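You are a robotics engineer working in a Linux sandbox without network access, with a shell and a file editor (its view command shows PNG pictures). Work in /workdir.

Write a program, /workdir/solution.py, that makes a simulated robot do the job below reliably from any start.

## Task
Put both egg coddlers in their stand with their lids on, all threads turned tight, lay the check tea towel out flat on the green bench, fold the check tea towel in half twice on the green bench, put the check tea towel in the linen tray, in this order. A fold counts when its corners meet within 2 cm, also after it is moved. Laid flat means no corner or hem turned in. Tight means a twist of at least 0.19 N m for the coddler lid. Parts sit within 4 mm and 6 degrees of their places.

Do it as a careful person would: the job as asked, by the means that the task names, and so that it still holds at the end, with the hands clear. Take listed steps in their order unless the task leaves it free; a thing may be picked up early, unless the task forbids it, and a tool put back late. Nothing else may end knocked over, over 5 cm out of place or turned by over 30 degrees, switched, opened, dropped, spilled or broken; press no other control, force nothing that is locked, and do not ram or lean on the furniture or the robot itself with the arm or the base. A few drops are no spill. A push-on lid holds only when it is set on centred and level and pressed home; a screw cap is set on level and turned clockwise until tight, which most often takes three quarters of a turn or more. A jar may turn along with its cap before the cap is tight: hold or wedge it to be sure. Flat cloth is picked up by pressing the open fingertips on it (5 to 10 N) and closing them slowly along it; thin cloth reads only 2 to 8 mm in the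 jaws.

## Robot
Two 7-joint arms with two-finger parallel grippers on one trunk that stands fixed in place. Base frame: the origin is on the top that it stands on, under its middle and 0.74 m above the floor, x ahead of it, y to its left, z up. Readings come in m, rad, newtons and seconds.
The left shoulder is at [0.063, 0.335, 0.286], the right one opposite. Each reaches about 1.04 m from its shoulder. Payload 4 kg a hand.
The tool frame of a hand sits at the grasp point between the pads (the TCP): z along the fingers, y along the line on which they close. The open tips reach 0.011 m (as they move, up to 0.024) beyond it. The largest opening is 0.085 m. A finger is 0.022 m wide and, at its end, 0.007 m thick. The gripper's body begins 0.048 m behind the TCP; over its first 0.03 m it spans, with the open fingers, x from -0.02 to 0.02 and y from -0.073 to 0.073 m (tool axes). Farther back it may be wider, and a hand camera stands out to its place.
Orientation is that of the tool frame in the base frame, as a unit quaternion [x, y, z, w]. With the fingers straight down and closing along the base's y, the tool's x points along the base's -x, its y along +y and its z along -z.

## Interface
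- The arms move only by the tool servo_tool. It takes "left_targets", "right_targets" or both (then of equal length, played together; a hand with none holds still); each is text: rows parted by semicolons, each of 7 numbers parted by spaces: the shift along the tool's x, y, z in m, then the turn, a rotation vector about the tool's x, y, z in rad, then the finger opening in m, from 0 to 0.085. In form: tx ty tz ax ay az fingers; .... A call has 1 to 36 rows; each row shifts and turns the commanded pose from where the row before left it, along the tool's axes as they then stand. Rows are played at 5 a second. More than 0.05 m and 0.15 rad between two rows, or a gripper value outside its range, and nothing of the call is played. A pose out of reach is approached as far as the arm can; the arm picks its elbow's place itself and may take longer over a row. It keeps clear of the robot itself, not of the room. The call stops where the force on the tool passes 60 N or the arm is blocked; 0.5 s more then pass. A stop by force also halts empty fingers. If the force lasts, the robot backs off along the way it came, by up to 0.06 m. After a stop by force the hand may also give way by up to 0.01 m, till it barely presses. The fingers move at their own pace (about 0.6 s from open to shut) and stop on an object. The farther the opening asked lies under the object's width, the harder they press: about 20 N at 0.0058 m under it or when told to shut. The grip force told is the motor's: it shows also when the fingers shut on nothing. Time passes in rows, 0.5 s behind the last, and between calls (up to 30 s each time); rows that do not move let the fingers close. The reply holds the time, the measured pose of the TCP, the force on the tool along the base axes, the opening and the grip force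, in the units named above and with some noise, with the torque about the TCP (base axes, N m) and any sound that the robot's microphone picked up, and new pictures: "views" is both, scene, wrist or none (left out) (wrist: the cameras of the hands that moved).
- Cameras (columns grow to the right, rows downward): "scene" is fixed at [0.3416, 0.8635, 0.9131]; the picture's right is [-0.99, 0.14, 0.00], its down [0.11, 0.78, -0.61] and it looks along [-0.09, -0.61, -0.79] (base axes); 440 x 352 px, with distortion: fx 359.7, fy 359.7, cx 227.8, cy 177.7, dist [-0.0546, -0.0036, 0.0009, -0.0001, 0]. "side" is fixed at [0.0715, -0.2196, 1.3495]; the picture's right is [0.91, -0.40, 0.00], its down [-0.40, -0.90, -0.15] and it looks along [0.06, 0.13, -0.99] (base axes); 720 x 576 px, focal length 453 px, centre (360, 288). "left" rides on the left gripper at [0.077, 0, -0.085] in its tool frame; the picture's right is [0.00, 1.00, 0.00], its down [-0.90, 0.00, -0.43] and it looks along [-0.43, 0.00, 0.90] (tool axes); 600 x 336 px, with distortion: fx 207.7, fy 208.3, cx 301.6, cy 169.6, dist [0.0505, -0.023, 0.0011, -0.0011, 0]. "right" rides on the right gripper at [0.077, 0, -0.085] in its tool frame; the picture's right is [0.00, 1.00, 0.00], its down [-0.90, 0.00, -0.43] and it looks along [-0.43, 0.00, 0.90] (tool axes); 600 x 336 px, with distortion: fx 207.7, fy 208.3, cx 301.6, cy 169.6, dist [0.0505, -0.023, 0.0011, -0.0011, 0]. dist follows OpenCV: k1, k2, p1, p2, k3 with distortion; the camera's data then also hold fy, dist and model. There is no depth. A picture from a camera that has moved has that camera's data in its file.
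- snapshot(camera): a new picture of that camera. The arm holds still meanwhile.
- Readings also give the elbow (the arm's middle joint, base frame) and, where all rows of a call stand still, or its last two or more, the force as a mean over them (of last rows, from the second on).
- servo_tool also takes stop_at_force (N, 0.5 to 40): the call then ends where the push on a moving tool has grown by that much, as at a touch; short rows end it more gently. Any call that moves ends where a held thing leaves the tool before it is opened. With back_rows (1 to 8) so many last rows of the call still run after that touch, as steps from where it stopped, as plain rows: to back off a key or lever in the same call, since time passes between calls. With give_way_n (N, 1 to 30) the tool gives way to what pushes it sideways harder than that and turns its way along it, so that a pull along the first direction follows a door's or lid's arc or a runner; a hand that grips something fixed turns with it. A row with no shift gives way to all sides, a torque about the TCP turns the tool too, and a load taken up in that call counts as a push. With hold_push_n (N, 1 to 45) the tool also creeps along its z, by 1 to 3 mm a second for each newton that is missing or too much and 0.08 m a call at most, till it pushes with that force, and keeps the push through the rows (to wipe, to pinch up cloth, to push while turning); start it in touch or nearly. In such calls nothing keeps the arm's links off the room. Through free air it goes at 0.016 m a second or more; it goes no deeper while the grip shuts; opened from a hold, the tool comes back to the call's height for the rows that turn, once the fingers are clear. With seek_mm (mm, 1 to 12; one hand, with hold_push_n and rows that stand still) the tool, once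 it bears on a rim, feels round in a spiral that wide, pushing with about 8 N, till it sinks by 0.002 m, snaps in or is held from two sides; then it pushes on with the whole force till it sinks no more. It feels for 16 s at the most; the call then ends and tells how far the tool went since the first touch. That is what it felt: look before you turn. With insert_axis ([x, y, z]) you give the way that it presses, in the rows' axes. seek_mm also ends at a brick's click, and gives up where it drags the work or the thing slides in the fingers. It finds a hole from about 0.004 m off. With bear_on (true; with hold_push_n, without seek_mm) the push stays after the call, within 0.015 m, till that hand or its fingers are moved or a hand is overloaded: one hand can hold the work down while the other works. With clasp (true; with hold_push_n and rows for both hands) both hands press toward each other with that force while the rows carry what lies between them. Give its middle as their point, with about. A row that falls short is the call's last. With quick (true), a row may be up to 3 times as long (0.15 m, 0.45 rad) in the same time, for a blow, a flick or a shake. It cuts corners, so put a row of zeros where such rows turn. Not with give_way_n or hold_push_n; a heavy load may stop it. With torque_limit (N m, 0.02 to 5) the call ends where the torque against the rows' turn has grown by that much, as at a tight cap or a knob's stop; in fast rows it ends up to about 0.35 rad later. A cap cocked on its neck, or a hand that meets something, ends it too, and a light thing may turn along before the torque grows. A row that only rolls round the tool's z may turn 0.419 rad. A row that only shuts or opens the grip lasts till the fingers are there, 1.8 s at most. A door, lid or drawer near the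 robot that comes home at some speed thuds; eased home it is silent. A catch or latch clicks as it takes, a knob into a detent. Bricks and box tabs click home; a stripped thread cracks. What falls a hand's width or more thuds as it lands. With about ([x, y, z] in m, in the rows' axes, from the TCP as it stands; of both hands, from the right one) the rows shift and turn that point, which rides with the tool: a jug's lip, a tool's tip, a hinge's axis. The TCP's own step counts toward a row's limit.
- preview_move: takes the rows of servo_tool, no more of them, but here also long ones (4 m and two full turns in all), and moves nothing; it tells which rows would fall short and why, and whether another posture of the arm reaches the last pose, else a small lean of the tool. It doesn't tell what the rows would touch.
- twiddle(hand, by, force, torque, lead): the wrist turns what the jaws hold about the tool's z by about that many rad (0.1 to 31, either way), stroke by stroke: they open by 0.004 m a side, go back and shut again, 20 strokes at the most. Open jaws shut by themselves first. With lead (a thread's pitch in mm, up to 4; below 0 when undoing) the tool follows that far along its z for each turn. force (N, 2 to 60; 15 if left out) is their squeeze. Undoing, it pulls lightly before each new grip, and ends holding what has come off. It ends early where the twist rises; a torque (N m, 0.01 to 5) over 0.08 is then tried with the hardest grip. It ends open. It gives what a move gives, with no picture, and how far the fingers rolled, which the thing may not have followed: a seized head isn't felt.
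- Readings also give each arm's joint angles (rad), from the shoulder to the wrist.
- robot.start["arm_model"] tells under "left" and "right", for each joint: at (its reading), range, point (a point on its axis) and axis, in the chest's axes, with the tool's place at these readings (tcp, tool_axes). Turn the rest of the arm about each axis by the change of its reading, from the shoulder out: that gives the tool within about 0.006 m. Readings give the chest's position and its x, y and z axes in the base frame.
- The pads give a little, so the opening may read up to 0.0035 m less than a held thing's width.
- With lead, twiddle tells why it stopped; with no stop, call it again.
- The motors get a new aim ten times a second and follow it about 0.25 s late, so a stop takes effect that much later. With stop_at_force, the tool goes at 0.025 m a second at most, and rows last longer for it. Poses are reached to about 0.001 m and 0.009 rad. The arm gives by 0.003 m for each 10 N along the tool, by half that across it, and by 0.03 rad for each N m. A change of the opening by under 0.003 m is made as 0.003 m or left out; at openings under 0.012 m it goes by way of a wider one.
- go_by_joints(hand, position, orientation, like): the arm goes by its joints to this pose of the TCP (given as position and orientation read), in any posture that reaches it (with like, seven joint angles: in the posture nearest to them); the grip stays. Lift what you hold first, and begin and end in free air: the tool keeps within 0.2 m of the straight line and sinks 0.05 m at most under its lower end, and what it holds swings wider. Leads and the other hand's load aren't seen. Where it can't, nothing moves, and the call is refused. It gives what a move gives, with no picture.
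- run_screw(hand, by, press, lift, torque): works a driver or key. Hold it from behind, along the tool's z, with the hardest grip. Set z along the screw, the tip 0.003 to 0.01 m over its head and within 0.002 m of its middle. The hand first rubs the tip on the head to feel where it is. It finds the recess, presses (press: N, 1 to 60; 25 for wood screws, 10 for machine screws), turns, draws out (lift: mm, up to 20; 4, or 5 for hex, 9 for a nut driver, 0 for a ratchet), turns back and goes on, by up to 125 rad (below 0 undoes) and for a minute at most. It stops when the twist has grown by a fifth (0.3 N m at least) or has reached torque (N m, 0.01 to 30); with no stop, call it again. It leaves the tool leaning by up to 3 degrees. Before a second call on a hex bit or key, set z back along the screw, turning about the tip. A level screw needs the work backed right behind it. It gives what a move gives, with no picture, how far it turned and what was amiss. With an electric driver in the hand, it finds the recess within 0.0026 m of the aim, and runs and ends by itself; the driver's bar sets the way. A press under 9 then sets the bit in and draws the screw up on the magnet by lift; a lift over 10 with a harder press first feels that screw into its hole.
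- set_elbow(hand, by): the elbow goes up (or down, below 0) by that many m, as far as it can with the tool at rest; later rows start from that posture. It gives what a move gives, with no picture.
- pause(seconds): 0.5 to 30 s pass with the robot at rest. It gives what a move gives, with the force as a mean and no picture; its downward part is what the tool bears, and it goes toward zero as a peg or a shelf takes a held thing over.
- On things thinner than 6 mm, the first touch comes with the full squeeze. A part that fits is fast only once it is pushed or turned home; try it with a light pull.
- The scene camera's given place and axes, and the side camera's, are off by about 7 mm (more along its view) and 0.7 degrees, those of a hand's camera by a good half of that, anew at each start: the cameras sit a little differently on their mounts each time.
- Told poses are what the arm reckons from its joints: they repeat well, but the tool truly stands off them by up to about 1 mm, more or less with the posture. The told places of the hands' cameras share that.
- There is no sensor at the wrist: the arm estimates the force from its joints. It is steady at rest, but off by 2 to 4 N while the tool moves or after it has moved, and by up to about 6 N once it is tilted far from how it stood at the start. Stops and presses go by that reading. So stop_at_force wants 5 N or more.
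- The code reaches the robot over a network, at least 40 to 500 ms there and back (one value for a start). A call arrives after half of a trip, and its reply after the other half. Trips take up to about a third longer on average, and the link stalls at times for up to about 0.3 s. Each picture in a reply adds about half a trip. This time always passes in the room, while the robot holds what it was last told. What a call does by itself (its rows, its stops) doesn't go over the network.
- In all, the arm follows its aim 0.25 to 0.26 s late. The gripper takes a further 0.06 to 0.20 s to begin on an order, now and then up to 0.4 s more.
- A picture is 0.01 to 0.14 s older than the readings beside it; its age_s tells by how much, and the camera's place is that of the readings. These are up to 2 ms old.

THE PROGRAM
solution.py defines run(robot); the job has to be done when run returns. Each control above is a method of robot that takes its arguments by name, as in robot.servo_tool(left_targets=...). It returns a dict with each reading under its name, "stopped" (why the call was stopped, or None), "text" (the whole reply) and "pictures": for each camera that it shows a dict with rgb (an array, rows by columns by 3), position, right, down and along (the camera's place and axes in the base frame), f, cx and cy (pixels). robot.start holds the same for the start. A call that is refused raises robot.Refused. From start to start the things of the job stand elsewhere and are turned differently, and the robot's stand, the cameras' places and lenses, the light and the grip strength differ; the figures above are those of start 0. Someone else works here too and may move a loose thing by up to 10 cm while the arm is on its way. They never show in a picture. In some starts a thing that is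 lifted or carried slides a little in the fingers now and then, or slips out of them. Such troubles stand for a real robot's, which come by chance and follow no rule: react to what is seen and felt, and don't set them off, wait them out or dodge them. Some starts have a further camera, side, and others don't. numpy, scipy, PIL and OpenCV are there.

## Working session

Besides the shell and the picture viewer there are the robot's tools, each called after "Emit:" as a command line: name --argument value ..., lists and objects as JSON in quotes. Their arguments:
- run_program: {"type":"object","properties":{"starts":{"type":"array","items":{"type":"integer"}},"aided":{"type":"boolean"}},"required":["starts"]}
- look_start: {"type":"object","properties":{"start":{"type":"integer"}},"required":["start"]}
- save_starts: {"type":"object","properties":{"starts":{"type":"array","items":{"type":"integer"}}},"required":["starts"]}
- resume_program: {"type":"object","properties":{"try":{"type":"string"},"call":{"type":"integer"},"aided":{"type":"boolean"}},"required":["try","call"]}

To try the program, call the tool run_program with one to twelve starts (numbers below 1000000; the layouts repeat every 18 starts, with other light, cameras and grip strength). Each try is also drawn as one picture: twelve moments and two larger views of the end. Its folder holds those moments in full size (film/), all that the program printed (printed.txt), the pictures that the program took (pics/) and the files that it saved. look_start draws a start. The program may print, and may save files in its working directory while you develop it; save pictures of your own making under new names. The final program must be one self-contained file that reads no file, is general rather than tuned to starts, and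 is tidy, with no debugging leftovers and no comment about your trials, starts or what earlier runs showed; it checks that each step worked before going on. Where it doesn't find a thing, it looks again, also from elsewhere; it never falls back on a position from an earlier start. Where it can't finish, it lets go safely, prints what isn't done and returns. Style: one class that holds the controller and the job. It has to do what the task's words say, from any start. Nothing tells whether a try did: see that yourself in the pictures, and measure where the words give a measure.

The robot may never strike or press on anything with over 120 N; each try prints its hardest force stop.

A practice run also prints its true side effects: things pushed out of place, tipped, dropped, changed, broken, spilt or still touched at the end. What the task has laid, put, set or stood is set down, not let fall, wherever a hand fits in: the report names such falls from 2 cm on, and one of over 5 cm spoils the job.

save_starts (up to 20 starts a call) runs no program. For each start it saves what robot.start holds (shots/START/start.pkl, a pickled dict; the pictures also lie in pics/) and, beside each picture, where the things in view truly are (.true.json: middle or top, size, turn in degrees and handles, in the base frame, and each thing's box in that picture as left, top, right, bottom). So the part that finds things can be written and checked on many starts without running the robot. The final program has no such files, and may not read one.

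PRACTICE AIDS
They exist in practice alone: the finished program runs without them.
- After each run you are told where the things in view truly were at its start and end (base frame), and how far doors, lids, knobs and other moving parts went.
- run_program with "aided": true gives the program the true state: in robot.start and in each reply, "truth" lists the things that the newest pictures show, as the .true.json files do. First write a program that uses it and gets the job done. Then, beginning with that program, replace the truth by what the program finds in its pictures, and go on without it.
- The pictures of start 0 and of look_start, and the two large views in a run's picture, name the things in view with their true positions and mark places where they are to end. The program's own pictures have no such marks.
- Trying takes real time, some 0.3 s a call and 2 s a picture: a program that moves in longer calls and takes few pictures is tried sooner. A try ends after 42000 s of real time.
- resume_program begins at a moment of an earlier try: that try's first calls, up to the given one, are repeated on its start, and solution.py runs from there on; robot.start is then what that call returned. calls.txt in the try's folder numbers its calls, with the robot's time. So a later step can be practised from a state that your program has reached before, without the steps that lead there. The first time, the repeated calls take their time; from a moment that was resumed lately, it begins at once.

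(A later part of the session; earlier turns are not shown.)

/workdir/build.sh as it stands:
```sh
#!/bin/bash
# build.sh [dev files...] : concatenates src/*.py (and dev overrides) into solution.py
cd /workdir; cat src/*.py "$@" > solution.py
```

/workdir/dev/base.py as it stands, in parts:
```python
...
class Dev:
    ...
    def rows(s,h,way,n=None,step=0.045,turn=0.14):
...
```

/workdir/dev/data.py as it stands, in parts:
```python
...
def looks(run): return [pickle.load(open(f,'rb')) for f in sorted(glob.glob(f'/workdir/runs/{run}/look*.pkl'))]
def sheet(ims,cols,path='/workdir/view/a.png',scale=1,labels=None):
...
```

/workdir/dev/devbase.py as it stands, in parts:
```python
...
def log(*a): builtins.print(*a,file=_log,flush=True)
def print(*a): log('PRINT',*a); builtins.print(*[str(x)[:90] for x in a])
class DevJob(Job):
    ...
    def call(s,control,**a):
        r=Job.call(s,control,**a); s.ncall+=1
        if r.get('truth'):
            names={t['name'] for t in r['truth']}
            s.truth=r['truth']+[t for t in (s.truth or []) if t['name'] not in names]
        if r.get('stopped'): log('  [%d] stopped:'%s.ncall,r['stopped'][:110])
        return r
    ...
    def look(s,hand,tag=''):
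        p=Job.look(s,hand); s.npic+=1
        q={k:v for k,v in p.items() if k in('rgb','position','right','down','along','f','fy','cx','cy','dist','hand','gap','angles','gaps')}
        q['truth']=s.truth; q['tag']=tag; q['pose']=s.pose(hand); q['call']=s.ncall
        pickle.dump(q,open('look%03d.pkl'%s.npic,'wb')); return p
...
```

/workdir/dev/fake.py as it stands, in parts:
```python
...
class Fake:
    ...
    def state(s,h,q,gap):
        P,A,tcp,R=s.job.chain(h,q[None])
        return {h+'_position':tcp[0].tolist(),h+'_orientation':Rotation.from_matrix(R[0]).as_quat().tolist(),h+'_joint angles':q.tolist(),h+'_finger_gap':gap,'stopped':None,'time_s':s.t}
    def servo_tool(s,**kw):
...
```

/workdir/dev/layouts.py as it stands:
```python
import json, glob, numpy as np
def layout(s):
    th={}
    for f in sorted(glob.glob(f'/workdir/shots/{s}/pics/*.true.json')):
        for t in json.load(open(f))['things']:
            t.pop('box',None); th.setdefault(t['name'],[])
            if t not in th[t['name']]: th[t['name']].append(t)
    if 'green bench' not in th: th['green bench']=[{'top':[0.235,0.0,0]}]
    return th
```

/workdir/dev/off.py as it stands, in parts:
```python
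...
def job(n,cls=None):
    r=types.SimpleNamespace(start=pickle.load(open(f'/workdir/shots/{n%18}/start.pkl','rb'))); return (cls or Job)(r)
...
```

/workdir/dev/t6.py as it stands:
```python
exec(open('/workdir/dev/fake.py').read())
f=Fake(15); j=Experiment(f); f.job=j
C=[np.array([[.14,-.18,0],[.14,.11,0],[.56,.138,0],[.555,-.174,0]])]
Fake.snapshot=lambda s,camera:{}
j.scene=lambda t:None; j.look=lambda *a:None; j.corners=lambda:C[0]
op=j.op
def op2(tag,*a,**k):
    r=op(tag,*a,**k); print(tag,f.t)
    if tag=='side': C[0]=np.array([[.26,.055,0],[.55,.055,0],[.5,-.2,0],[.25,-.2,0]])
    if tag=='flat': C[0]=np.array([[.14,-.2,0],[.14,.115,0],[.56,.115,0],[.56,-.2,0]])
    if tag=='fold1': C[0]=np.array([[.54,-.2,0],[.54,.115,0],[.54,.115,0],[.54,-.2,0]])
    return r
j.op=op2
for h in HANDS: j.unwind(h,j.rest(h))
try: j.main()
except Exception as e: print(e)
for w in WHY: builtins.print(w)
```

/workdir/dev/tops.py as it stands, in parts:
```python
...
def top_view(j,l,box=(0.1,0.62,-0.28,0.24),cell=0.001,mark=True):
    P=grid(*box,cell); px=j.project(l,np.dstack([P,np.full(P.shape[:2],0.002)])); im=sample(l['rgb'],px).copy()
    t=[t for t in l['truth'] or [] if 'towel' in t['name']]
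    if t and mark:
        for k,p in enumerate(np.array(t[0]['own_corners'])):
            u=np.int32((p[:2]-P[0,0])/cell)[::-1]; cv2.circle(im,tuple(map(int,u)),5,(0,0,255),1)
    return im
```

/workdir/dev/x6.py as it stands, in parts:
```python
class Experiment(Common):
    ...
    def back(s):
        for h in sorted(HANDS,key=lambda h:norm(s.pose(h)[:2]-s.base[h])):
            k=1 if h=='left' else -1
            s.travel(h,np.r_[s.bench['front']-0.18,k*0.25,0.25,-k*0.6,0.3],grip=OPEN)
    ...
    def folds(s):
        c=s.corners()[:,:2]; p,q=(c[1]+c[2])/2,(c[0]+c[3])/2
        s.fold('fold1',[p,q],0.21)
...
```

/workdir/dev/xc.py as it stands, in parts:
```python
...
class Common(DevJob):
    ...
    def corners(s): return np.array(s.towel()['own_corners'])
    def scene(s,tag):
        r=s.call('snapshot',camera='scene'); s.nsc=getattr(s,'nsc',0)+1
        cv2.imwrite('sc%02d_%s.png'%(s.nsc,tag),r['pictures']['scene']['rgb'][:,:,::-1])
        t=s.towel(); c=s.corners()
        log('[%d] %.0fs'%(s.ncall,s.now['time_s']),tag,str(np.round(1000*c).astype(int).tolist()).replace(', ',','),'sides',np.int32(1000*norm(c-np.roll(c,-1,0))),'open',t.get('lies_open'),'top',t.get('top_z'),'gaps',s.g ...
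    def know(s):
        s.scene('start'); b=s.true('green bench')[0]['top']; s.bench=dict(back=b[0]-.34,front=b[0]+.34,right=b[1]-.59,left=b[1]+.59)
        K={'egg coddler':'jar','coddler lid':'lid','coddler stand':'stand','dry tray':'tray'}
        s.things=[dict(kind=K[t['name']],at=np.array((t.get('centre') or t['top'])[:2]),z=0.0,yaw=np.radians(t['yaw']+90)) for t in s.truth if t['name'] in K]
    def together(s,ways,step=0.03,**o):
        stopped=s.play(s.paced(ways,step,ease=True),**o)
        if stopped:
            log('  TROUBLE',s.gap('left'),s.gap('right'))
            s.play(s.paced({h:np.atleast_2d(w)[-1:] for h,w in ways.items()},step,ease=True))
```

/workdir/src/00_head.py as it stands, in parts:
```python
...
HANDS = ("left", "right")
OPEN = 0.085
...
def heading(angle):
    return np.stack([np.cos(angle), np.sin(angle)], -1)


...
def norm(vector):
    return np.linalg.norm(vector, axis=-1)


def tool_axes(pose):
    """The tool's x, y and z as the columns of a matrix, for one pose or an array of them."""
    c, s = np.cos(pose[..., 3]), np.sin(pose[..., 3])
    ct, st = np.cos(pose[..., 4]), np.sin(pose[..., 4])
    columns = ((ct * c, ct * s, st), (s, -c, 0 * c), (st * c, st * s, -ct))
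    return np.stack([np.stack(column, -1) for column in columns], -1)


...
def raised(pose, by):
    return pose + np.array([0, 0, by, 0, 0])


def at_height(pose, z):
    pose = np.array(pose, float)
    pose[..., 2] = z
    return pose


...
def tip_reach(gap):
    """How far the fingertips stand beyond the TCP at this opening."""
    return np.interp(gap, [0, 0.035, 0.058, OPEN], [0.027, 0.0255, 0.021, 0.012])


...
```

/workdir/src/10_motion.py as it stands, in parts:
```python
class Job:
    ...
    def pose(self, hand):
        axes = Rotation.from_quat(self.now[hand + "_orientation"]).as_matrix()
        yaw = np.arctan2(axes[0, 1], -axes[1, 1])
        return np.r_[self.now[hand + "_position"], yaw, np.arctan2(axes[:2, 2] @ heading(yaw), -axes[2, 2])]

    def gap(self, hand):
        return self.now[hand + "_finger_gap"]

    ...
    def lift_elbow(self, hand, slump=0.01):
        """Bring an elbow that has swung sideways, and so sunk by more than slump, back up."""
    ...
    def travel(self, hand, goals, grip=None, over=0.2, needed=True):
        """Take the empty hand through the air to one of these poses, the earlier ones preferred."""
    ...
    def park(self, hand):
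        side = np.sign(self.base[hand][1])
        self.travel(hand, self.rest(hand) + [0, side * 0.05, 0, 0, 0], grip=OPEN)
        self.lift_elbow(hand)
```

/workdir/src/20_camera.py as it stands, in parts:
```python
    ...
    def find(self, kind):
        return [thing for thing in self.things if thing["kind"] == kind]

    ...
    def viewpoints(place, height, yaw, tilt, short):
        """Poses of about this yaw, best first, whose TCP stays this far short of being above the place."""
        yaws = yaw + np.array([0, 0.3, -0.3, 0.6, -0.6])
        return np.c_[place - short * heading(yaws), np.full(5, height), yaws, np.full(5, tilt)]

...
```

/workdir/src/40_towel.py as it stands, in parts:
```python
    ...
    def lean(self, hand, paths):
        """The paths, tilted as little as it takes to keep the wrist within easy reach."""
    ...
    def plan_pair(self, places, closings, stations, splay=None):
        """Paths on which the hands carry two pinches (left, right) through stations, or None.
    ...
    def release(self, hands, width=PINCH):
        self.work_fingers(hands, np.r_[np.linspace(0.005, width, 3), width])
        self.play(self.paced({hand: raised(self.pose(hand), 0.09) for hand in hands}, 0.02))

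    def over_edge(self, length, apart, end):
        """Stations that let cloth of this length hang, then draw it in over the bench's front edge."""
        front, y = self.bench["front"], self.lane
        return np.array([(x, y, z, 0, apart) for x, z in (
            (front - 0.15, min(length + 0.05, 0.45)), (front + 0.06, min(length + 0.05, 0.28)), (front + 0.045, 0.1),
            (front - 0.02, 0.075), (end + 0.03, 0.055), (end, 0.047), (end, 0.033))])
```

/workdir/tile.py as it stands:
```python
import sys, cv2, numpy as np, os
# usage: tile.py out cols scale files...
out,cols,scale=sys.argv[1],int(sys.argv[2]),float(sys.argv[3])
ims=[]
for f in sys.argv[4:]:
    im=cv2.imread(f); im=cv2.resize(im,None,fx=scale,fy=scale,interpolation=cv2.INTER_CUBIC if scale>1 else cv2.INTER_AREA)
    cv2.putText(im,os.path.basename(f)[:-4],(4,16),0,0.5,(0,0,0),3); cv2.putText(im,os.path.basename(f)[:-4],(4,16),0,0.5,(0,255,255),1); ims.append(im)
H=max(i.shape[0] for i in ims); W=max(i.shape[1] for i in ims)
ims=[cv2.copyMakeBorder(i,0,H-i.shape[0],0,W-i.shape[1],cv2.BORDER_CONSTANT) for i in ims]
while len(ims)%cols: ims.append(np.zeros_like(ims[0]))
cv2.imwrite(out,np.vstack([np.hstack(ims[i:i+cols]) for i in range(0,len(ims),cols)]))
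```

View /workdir/view/a.png

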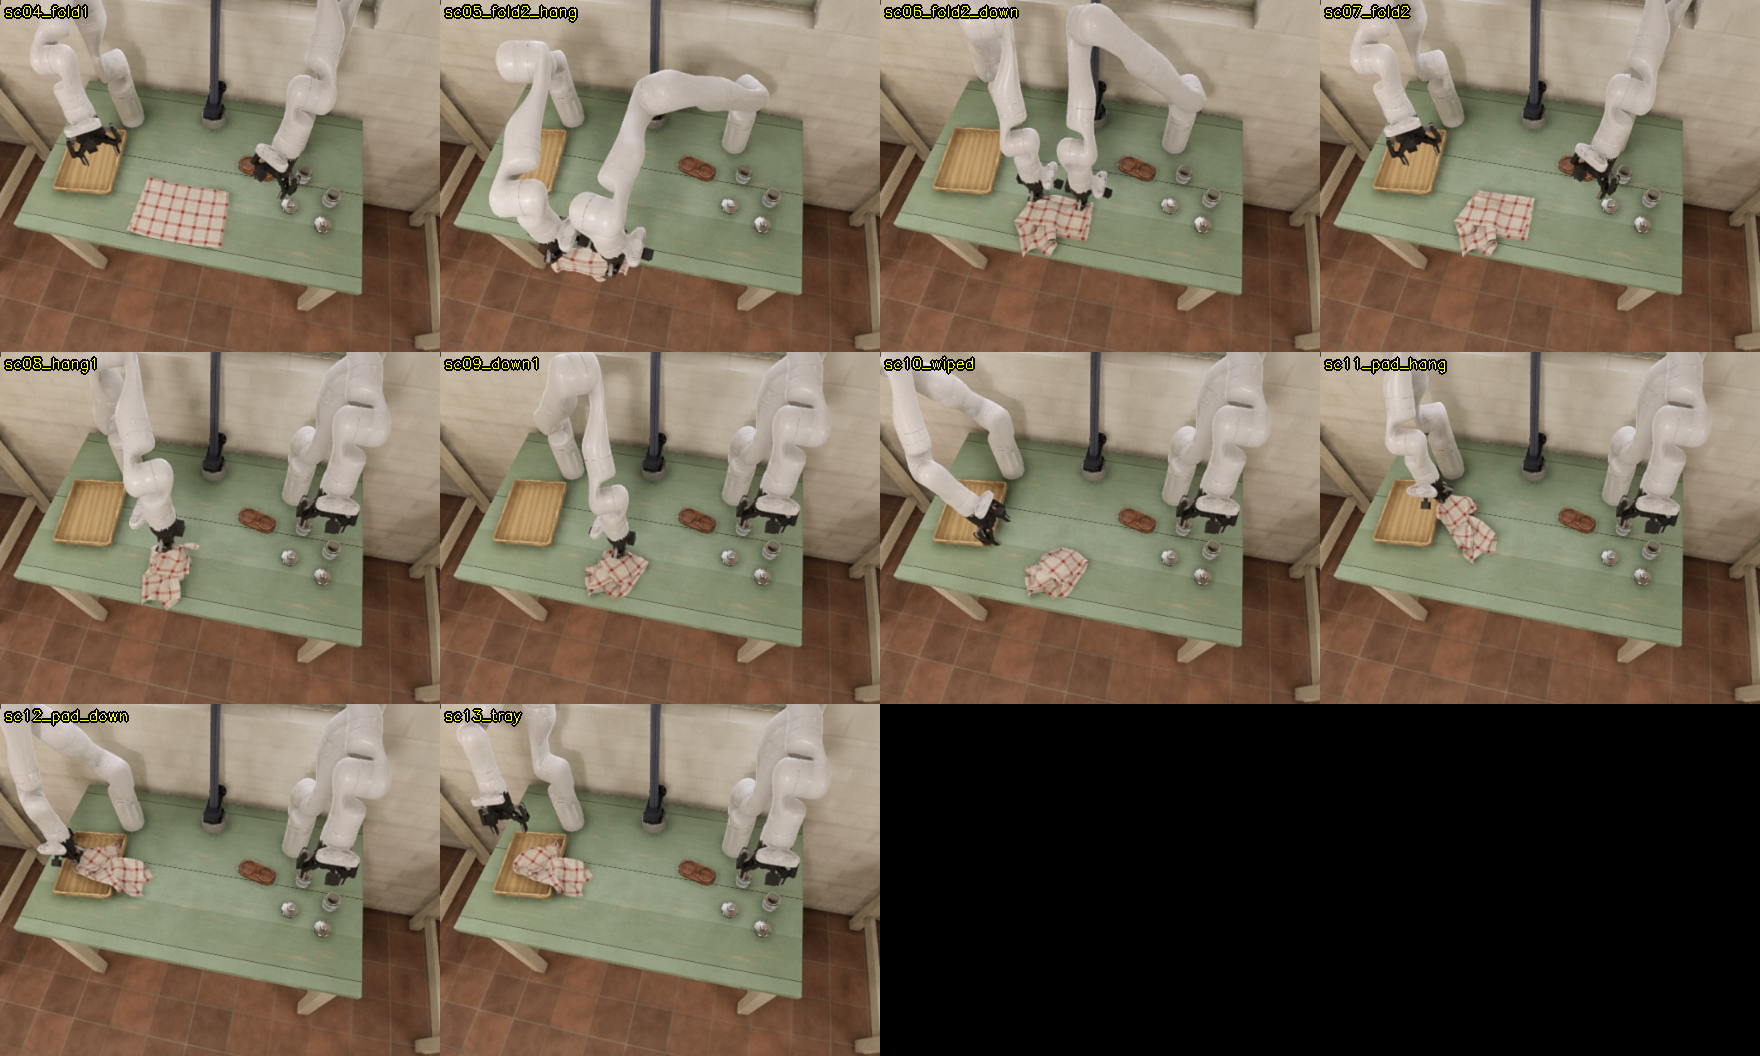

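```bash
cd /workdir
cat > dev/x9.py <<'E'

class Experiment(Experiment):
    def side_look(s,tag,x):
        s.travel('right',np.r_[x,s.lane-0.2,0.1,np.pi/2,0.45]+np.array([[0,0,0,0,0],[0,0,0.04,0,-0.2],[0,0,0.08,0,-0.3]]),grip=OPEN,needed=False); s.look('right',tag)
    def plow(s,poses,inward,w,roll,push=13):
        start={h:p-np.r_[inward[h]*w/2,0,0,0] for h,p in poses.items()}
        for h in sorted(poses,key=lambda h:norm(poses[h][:2]-s.base[h])):
            s.travel(h,raised(start[h],0.06),grip=w,over=0.14); s.lift_elbow(h,0.03)
        s.together({h:at_height(p,tip_reach(w)+0.002) for h,p in start.items()},0.025); rows={}
        for h,p in poses.items():
            out=tool_axes(p).T@np.r_[-inward[h],0]; turn=np.cross(out,[0,0,1])*roll; Z=np.zeros(3)
            R=lambda t,r,g:'%.5f %.5f %.5f %.4f %.4f %.4f %.4f'%(*t,*r,g)
            rows[h+'_targets']='; '.join([R(Z,turn,w)]+[R(Z,Z,w)]*5+[R(-out*w/16,-turn/8*0,g) for g in np.linspace(w,0,9)[1:]]+[R(Z,Z,0)]*3); s.grip[h]=0.0
        s.call('servo_tool',**rows,hold_push_n=push)
        log('  plow',[(s.gap(h),s.pose(h),s.now[h+'_wrist_force'],s.now[h+'_moment']) for h in poses]); s.scene('plowed')
        s.together({h:raised(p,0.04) for h,p in poses.items()},0.02); s.scene('lifted')
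        for h in poses: s.look(h,'lifted')
    def main(s):
        s.know(); s.lane=-0.03; F=s.bench['front']
        s.folds()
        c=s.corners()[:,:2]; m=c.mean(0)+[0,-0.006]; w=0.042; bite=0.031
        far=np.array([c[:,0].mean()+0.002-bite,m[1]]); near=np.array([c[:,0].mean()-0.197+bite,m[1]]); H=norm(far-near); x=F-0.03-0.16
        sl=s.slack; s.slack=lambda *a,**k:sl(*a,**k)+0.02
        paths=s.plan_pair(np.array([far,near]),[0,0],s.over_edge(0.16,H,x))
        s.plow({h:p[0] for h,p in paths.items()},{'left':np.array([-1.,0]),'right':np.array([1.,0])},w,0.04)
        s.together({h:p[4:13] for h,p in paths.items()}); s.scene('hang')
        s.together({h:p[13:] for h,p in paths.items()}); s.scene('down')
        s.release(HANDS,0.02); s.back()
        for h in HANDS: s.look(h,'fold2')
        s.scene('fold2'); s.park('left'); s.side_look('lip',x)
        p=np.r_[x-0.012+0.035,s.lane,0.028,-np.pi/2,0]
        s.plow({'right':p},{'right':np.array([1.,0])},0.052,0.07)
        t=s.find('tray')[0]; ty=t['yaw']-np.pi*round(t['yaw']/np.pi); w=heading(ty+np.pi/2)
        T=lambda y,z:np.r_[t['at']+y*w,z,ty,0]
        way=s.lean('right',np.array([raised(p,0.06),raised(p,0.17),T(0.2,0.2),T(0.14,0.12)]))
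        s.together({'right':way}); s.scene('pad_hang')
        s.together({'right':s.lean('right',np.array([T(0.06,0.08),T(-0.04,0.065),T(-0.058,0.055),T(-0.058,0.042)]))}); s.scene('pad_down')
        s.release(['right'],0.025); s.travel('right',s.viewpoints(t['at'],0.22,0,0.3,0.0),grip=OPEN); s.look('right','tray'); s.scene('tray')
E
./build.sh dev/devbase.py dev/model.py dev/xc.py dev/x6.py dev/x9.py; sed -i "s/'stopped':None,'time_s':s.t}/'stopped':None,'time_s':s.t,h+'_wrist_force':[0,0,0],h+'_moment':[0,0,0]}/" dev/fake.py; timeout 300 python3 dev/t6.py 2>&1 | cut -c1-200 | tail -22;  python3 - <<'E'
import sys; sys.path.insert(0,'/workdir/dev')
print(open('/workdir/dev/tops.py').read()); print(open('/workdir/dev/off.py').read()); print(open('/workdir/dev/data.py').read())
E
```

```text
fold1 49.99999999999999
('left', ['bench@0/33 0.023', 'bench@0/33 0.023', 'bench@0/33 0.023', 'bench@0/33 0.023'])
('right', ['bench@0/33 0.023', 'bench@0/33 0.023', 'bench@0/33 0.023', 'bench@0/33 0.023'])
('right', ['joint@21/22 0.043[ 0.4  0.5 -0.2  2.2  0.2  0.5  0.8]'])
('left', ['other@21/22 0.031'])
('right', ['other@0/22 0.033'])
('left', ['joint@16/22 0.048[ 0.  -0.  -0.1  2.1 -0.2  0.8  0.6]'])
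('left', ['joint@8/33 -0.027[ 1.3  0.6  1.1  1.6 -0.6  1.2 -3.3]', 'joint@8/33 -0.027[ 1.3  0.6  1.1  1.6 -0.6  1.2 -3.3]', 'other@4/33 -0.004', 'other@4/33 -0.004'])
('right', ['other@4/33 -0.004', 'other@4/33 -0.004', 'other@4/33 -0.004', 'other@4/33 -0.004'])
('right', ['joint@3/22 0.048[ 0.1  0.  -0.2  2.1 -0.1  0.7  0.3]'])
('left', ['other@21/22 0.038'])
('right', ['other@0/22 0.010'])
('left', ['joint@16/22 0.047[ 0.4 -0.   0.3  2.1 -0.2  0.8  0.6]'])
('left', ['joint@0/22 0.047[ 0.4 -0.   0.3  2.1 -0.2  0.8  0.6]'])
('right', ['joint@21/22 0.039[-0.5  0.5 -0.5  2.2 -0.4  0.5  2. ]', 'joint@21/22 0.047[-0.4  0.4 -0.6  2.1 -0.1  0.6  1.5]', 'joint@0/22 0.050[-0.4 -0.  -0.5  2.1 -0.2  0.8  0.6]'])
('right', ['joint@5/22 0.026[-0.   0.3 -0.3  2.3 -0.5  0.3  1.1]'])
('right', ['wall@16/22 -0.013', 'wall@16/22 0.000', 'wall@16/22 -0.014', 'joint@16/22 0.022[ 0.2 -0.2  0.8  2.3 -0.2  0.8  1.3]', 'wall@16/22 -0.002'])
exec(open('/workdir/dev/off.py').read())
def top_view(j,l,box=(0.1,0.62,-0.28,0.24),cell=0.001,mark=True):
    P=grid(*box,cell); px=j.project(l,np.dstack([P,np.full(P.shape[:2],0.002)])); im=sample(l['rgb'],px).copy()
    t=[t for t in l['truth'] or [] if 'towel' in t['name']]
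    if t and mark:
        for k,p in enumerate(np.array(t[0]['own_corners'])):
            u=np.int32((p[:2]-P[0,0])/cell)[::-1]; cv2.circle(im,tuple(map(int,u)),5,(0,0,255),1)
    return im

import sys,types,time,os; sys.path.insert(0,'/workdir/dev')
from data import *
exec(''.join(open(f).read() for f in sorted(glob.glob('/workdir/src/*.py'))))
np.set_printoptions(precision=4, suppress=True, linewidth=200)
def job(n,cls=None):
    r=types.SimpleNamespace(start=pickle.load(open(f'/workdir/shots/{n%18}/start.pkl','rb'))); return (cls or Job)(r)
KIND={'egg coddler':'jar','coddler lid':'lid','coddler stand':'stand','dry tray':'tray'}
def true_things(truth):
    return [dict(kind=KIND[t['name']],at=np.array((t.get('centre') or t['top'])[:2]),z=0.0,yaw=np.radians(t['yaw']+90*(t['name']!='x'))) for t in truth if t['name'] in KIND]

import pickle,glob,sys,numpy as np,cv2
sys.path.insert(0,'/workdir/dev')
def looks(run): return [pickle.load(open(f,'rb')) for f in sorted(glob.glob(f'/workdir/runs/{run}/look*.pkl'))]
def sheet(ims,cols,path='/workdir/view/a.png',scale=1,labels=None):
    ims=[cv2.resize(np.ascontiguousarray(i if i.ndim==3 else np.dstack([i]*3)),None,fx=scale,fy=scale,interpolation=cv2.INTER_CUBIC if scale>1 else cv2.INTER_AREA) for i in ims]
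    for k,i in enumerate(ims):
        t=str(labels[k] if labels else k); cv2.putText(i,t,(4,16),0,0.5,(0,0,0),3); cv2.putText(i,t,(4,16),0,0.5,(255,255,0),1)
    H=max(i.shape[0] for i in ims); W=max(i.shape[1] for i in ims)
    ims=[cv2.copyMakeBorder(i,0,H-i.shape[0],0,W-i.shape[1],cv2.BORDER_CONSTANT) for i in ims]
    while len(ims)%cols: ims.append(np.zeros_like(ims[0]))
    cv2.imwrite(path,np.vstack([np.hstack(ims[i:i+cols]) for i in range(0,len(ims),cols)])[:,:,::-1])
```

```bash
cd /workdir && python3 - <<'E'
exec(open('/workdir/dev/tops.py').read())
j=job(87); L=looks('019_start87')
ims=[]
for l in L[:2]:
    im=top_view(j,l,(0.28,0.6,-0.24,0.18),0.0005)
    for x in (0.3,0.32,0.34,0.52,0.54): cv2.line(im,(0,int((x-.28)/.0005)),(30,int((x-.28)/.0005)),(255,255,255),1); cv2.line(im,(400,int((x-.28)/.0005)),(430,int((x-.28)/.0005)),(0,0,255),1)
    ims.append(im)
sheet(ims,2)
E
```

```text
(no output)
```

View /workdir/view/a.png

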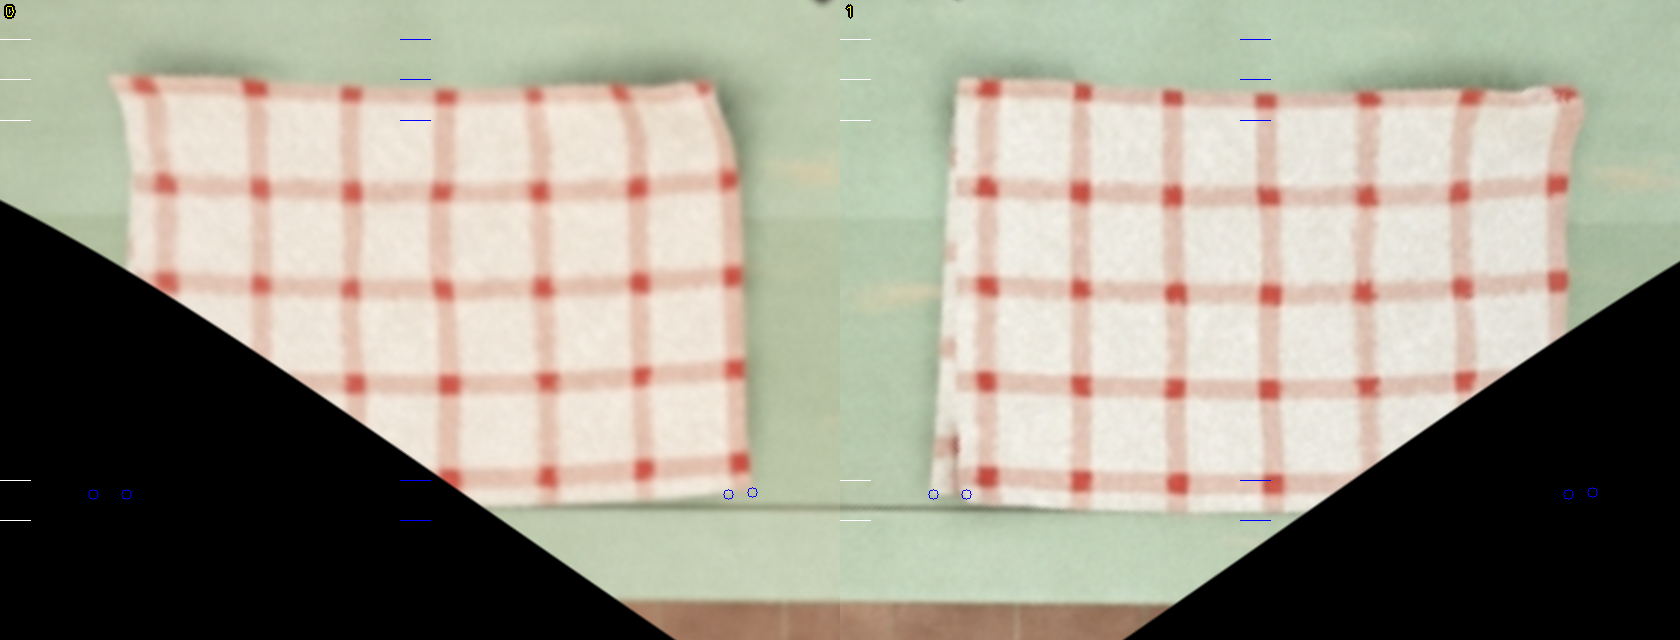

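```bash
cd /workdir && sed -i 's/mean()+0.002-bite/mean()+0.007-bite/; s/mean()-0.197+bite/mean()-0.202+bite/' dev/x9.py && ./build.sh dev/devbase.py dev/model.py dev/xc.py dev/x6.py dev/x9.py
```

```text
(no output)
```

Emit:
resume_program --try "015_start87" --call 92 --aided true

```text
start 87: the program ran to its end; ended at 360 s after 56 calls; force stops 0; side effects: none; picture: runs/020_start87/film.png
truly, at the start (base frame, m): coddler stand middle [0.201, 0.205, 0.01], turned -16.0 degrees; egg coddler middle [0.208, 0.376, 0.029], turned -99.0 degrees; egg coddler middle [0.284, 0.479, 0.029], turned -91.0 degrees; coddler lid middle [0.332, 0.342, 0.018], turned -147.0 degrees; coddler lid middle [0.381, 0.459, 0.018], turned 8.0 degrees; check tea towel middle [0.324, -0.034, 0.02], its own corners [[0.315, 0.077, 0.012], [0.246, 0.032, 0.001], [0.254, -0.006, 0.001], [0.437, -0.108, 0.001]], 23% lying open; green bench top [0.235, 0.0, 0.0], turned 90.0 degrees; dry tray top [0.287, -0.413, 0.006], turned 97.0 degrees
truly, at the end (base frame, m): coddler stand middle [0.201, 0.205, 0.01], turned -16.0 degrees; egg coddler middle [0.208, 0.376, 0.029], turned -99.0 degrees; egg coddler middle [0.284, 0.479, 0.029], turned -91.0 degrees; coddler lid middle [0.332, 0.342, 0.018], turned -147.0 degrees; coddler lid middle [0.381, 0.459, 0.018], turned 8.0 degrees; check tea towel middle [0.299, -0.413, 0.015], its own corners [[0.215, -0.333, 0.007], [0.237, -0.337, 0.018], [0.284, -0.336, 0.007], [0.186, -0.365, 0.017]], 22% lying open; green bench top [0.235, 0.0, 0.0], turned 90.0 degrees; dry tray top [0.287, -0.413, 0.006], turned 97.0 degrees; linen tray middle [0.287, -0.413, 0.015], turned 97.0 degrees
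```

```bash
cd /workdir && cat runs/020_start87/log.txt | cut -c1-330; python3 tile.py view/a.png 4 1.0 runs/020_start87/sc0[5-9]*.png runs/020_start87/sc1*.png; python3 - <<'E'
exec(open('/workdir/dev/tops.py').read())
L=looks('020_start87'); sheet([l['rgb'] for l in L[2:]],3,'/workdir/view/b.png',labels=[l['tag']+l['hand'] for l in L[2:]])
E
```

```text
[1] 248s start [[139,-181,9],[139,110,1],[560,138,1],[555,-174,19]] sides [291 421 312 416] open 0.93 top 0.019 gaps 0.0853 0.0853
    room [0.0234 0.0234 0.0234 0.0234] twist [3.3329 2.5097 4.3525 3.5293]
  pinch fold1 {} 0.0045 0.0025 [array([ 0.3499,  0.1011,  0.0256, -1.5821,  0.0057]), array([ 0.3479, -0.1555,  0.0257,  1.5637,  0.0029])]
[7] 270s fold1_hang [[619,-186,29],[616,126,33],[611,142,51],[649,-165,34]] sides [312  24 309  36] open 0.1 top 0.245 gaps 0.0025 0.0025
[9] 275s fold1_down [[530,-193,1],[536,123,1],[529,137,1],[528,-177,17]] sides [316  15 314  22] open 0.49 top 0.024 gaps 0.0025 0.0025
[16] 285s fold1 [[530,-193,1],[537,123,1],[530,137,1],[528,-177,17]] sides [316  15 314  22] open 0.51 top 0.017 gaps 0.0853 0.0853
    room [-0.0072 -0.0072  0.0247  0.0247] twist [5.8974 5.6267 3.5155 3.2448]
  plow [(0.0067, array([ 0.5115, -0.0351,  0.0257, -1.571 ,  0.0113]), [1.1, 2.4, 13.8], [-0.06, -0.08, -0.09]), (0.0055, array([ 0.3598, -0.032 ,  0.0256, -1.5738, -0.0086]), [-3.4, -1.8, 14.3], [0.15, -0.12, 0.07])]
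[21] 299s plowed [[531,-190,1],[541,117,4],[535,131,2],[530,-175,13]] sides [307  15 306  19] open 0.46 top 0.019 gaps 0.0067 0.0055
[23] 300s lifted [[531,-179,1],[539,113,6],[534,125,3],[531,-164,10]] sides [292  13 289  17] open 0.43 top 0.053 gaps 0.0067 0.0053
[27] 308s hang [[657,66,71],[626,67,66],[614,60,62],[693,65,90]] sides [31 14 83 40] open 0.19 top 0.201 gaps 0.006 0.0047
[29] 312s down [[535,68,1],[485,62,1],[465,69,1],[522,67,11]] sides [50 21 57 16] open 0.3 top 0.027 gaps 0.006 0.0047
[36] 322s fold2 [[538,68,1],[485,63,1],[465,69,1],[525,66,12]] sides [53 20 61 17] open 0.3 top 0.026 gaps 0.0848 0.0853
  plow [(0.01, array([ 0.4067, -0.0292,  0.0273, -1.5696, -0.0071]), [-1.6, 0.0, 11.0], [-0.02, 0.32, -0.06])]
[44] 342s plowed [[553,71,1],[506,68,1],[486,73,1],[537,66,17]] sides [47 20 53 23] open 0.28 top 0.034 gaps 0.0848 0.01
[46] 343s lifted [[547,66,1],[508,68,1],[487,73,1],[528,61,20]] sides [39 21 46 27] open 0.25 top 0.063 gaps 0.0848 0.0035
[49] 351s pad_hang [[178,-246,1],[214,-247,1],[236,-292,1],[179,-215,6]] sides [36 50 95 31] open 0.13 top 0.117 gaps 0.0848 0.0032
[51] 354s pad_down [[214,-335,7],[237,-337,18],[284,-337,7],[186,-366,18]] sides [ 25  48 102  43] open 0.2 top 0.046 gaps 0.0848 0.0035
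[56] 359s tray [[215,-333,7],[237,-337,18],[284,-336,7],[186,-365,17]] sides [ 24  48 102  44] open 0.22 top 0.04 gaps 0.0848 0.0848
```

View /workdir/view/a.png

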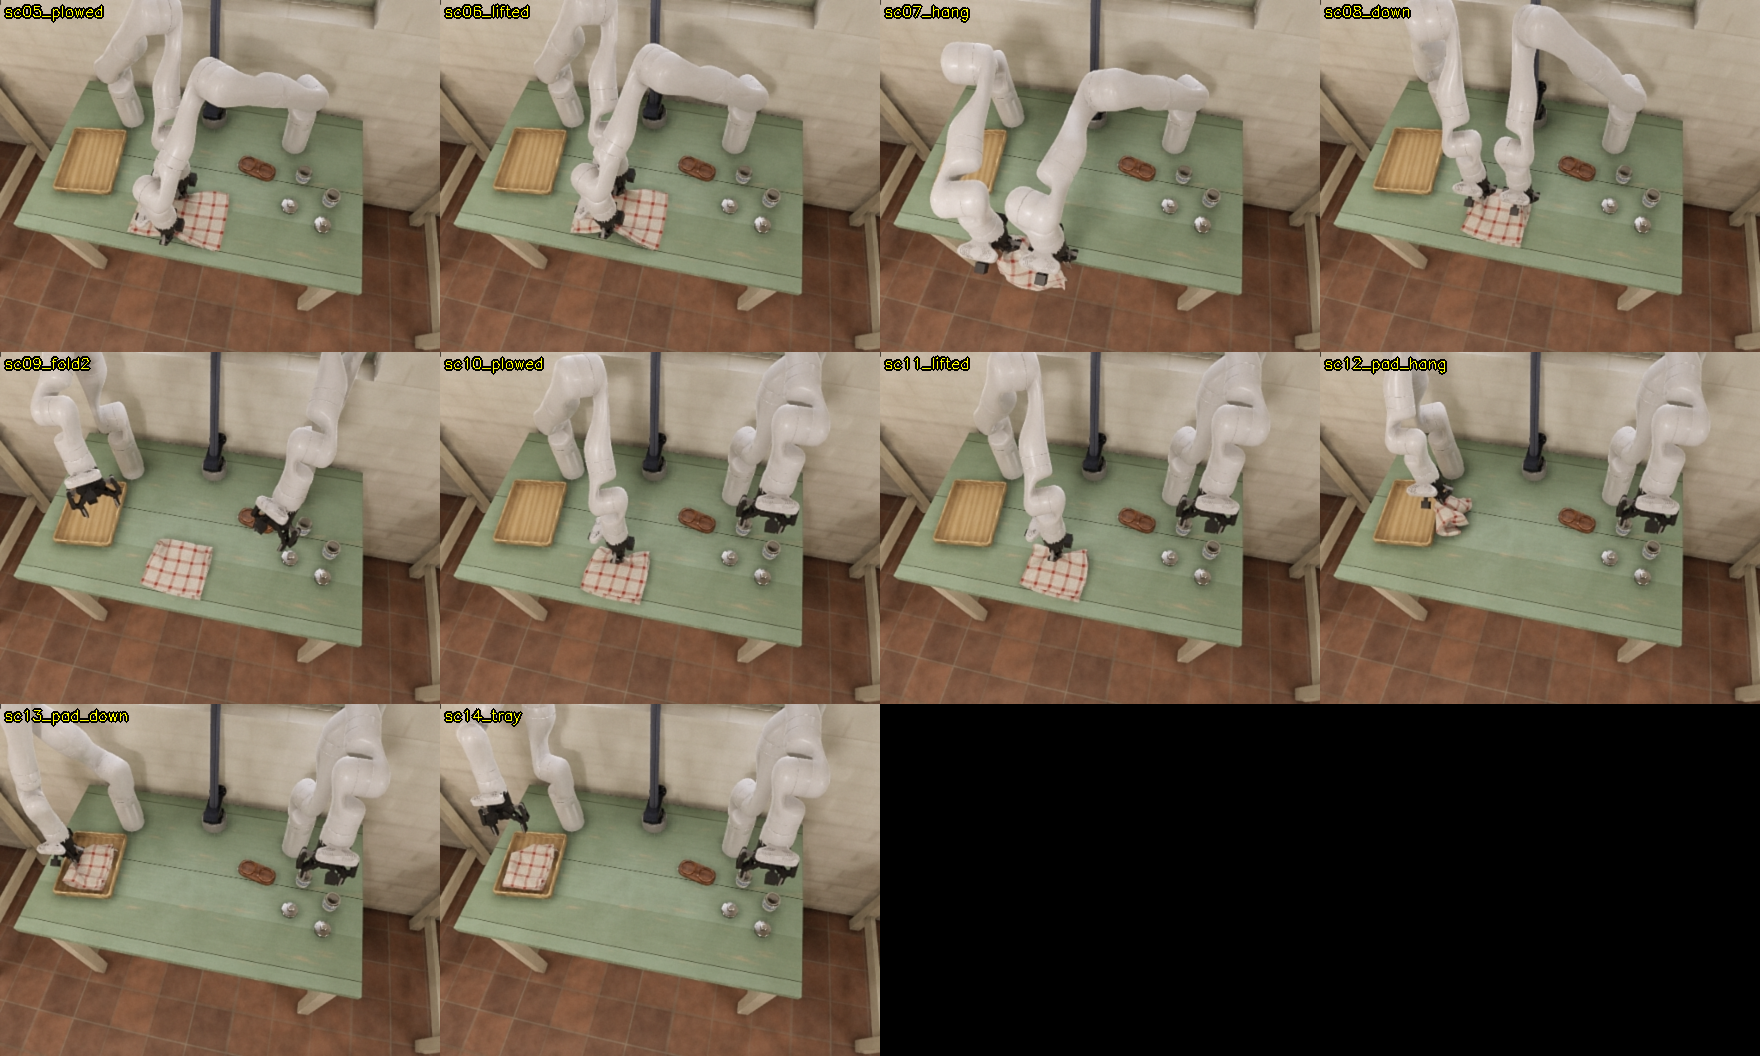

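View /workdir/view/b.png

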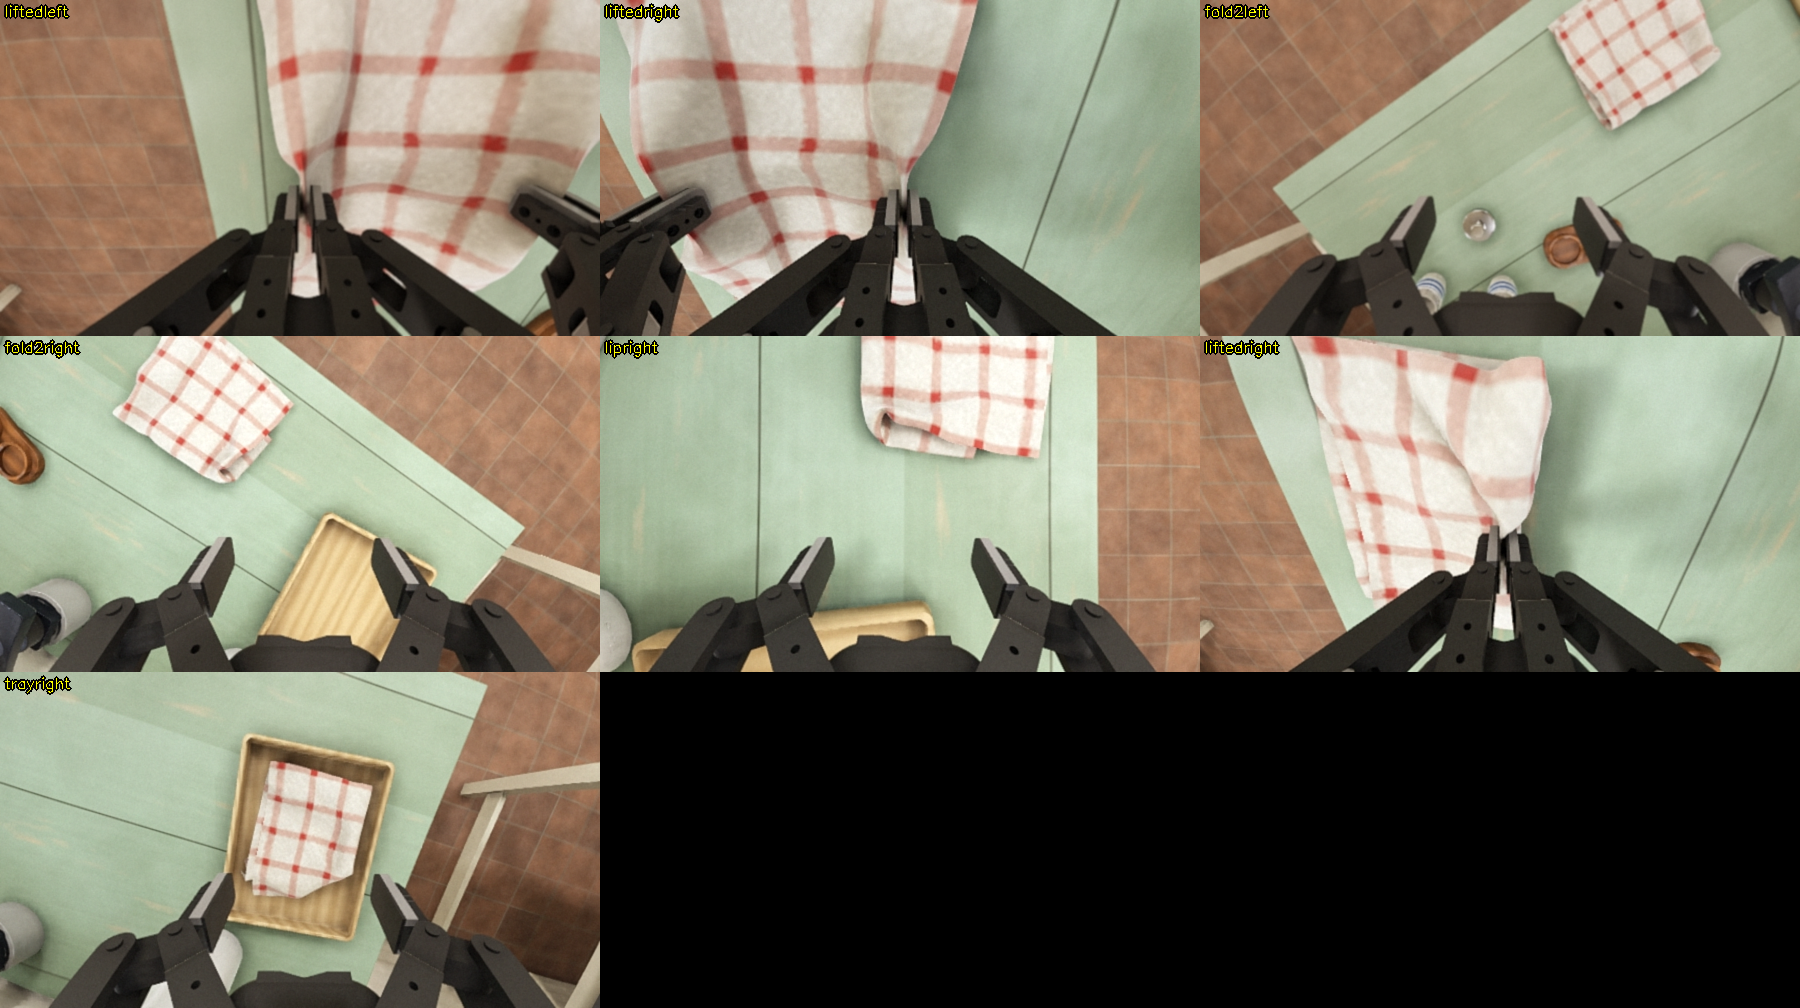

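```bash
cd /workdir
python3 - <<'E'
exec(open('/workdir/dev/tops.py').read())
from layouts import layout
for n in range(18):
    L=layout(n); b=L['green bench'][0]['top']; t=L['dry tray'][0]; s=L['coddler stand'][0]
    print(n,'front %.3f right %.2f'%(b[0]+.34,b[1]-.59),'tray',t['top'][:2],t['yaw'],'stand',s['centre'][:2],s['yaw'],'towel',L['check tea towel'][0]['centre'][:2] if 'check tea towel' in L else None)
ims=[];lab=[]
import os
done=set()
for d in sorted(os.listdir('/workdir/runs')):
    if d[:3] not in('009','010','012'): continue
    n=int(d.split('start')[1])
    if n%18 in done: continue
    L=looks(d)
    if len(L)<4: continue
    done.add(n%18); j=job(n)
    t=[t for t in L[0]['truth'] if 'towel' in t['name']][0]['centre']
    l=min(L[:11],key=lambda l:norm(np.array(l['position'])[:2]-t[:2])+0.2*(1+l['along'][2])+abs(l['position'][2]-0.3)*0.3)
    ims.append(top_view(j,l,(t[0]-.17,t[0]+.17,t[1]-.17,t[1]+.17),0.001)); lab.append(d[:3]+' %d'%(n%18))
sheet(ims,5,labels=lab)
E
```

```text
0 front 0.575 right -0.64 tray [0.339, -0.406] 116.0 stand [0.172, 0.228] -160.0 towel [0.302, -0.044]
1 front 0.525 right -0.64 tray [0.276, -0.392] 78.0 stand [0.287, 0.205] 6.0 towel [0.319, -0.029]
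2 front 0.525 right -0.59 tray [0.289, -0.333] 91.0 stand [0.307, 0.481] -20.0 towel [0.323, 0.003]
3 front 0.525 right -0.64 tray [0.335, -0.372] 68.0 stand [0.233, 0.194] -174.0 towel [0.267, -0.042]
4 front 0.525 right -0.64 tray [0.335, -0.413] 78.0 stand [0.195, 0.207] -172.0 towel [0.278, -0.114]
5 front 0.575 right -0.59 tray [0.399, -0.305] 78.0 stand [0.173, 0.091] -104.0 towel [0.309, -0.007]
6 front 0.575 right -0.64 tray [0.391, -0.386] 62.0 stand [0.388, 0.156] -58.0 towel [0.382, -0.102]
7 front 0.575 right -0.64 tray [0.297, -0.435] 76.0 stand [0.317, 0.423] -25.0 towel [0.368, -0.141]
8 front 0.575 right -0.54 tray [0.313, -0.266] 75.0 stand [0.251, 0.275] -127.0 towel [0.371, 0.056]
9 front 0.575 right -0.59 tray [0.378, -0.295] 89.0 stand [0.445, 0.294] -162.0 towel [0.325, 0.011]
10 front 0.575 right -0.64 tray [0.301, -0.405] 110.0 stand [0.149, 0.109] -48.0 towel [0.309, -0.013]
11 front 0.575 right -0.59 tray [0.367, -0.272] 86.0 stand [0.315, 0.295] 90.0 towel [0.308, 0.002]
12 front 0.525 right -0.64 tray [0.341, -0.342] 93.0 stand [0.24, 0.231] -18.0 towel [0.25, -0.127]
13 front 0.575 right -0.59 tray [0.347, -0.326] 75.0 stand [0.338, 0.19] 159.0 towel [0.339, -0.028]
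14 front 0.475 right -0.39 tray [0.244, -0.099] 83.0 stand [0.335, 0.437] 76.0 towel [0.232, 0.213]
15 front 0.575 right -0.59 tray [0.287, -0.413] 97.0 stand [0.201, 0.205] -16.0 towel [0.324, -0.034]
16 front 0.475 right -0.39 tray [0.294, -0.182] 97.0 stand [0.036, 0.636] 49.0 towel [0.259, 0.111]
17 front 0.525 right -0.64 tray [0.299, -0.41] 58.0 stand [0.174, 0.094] -15.0 towel [0.247, -0.13]
```

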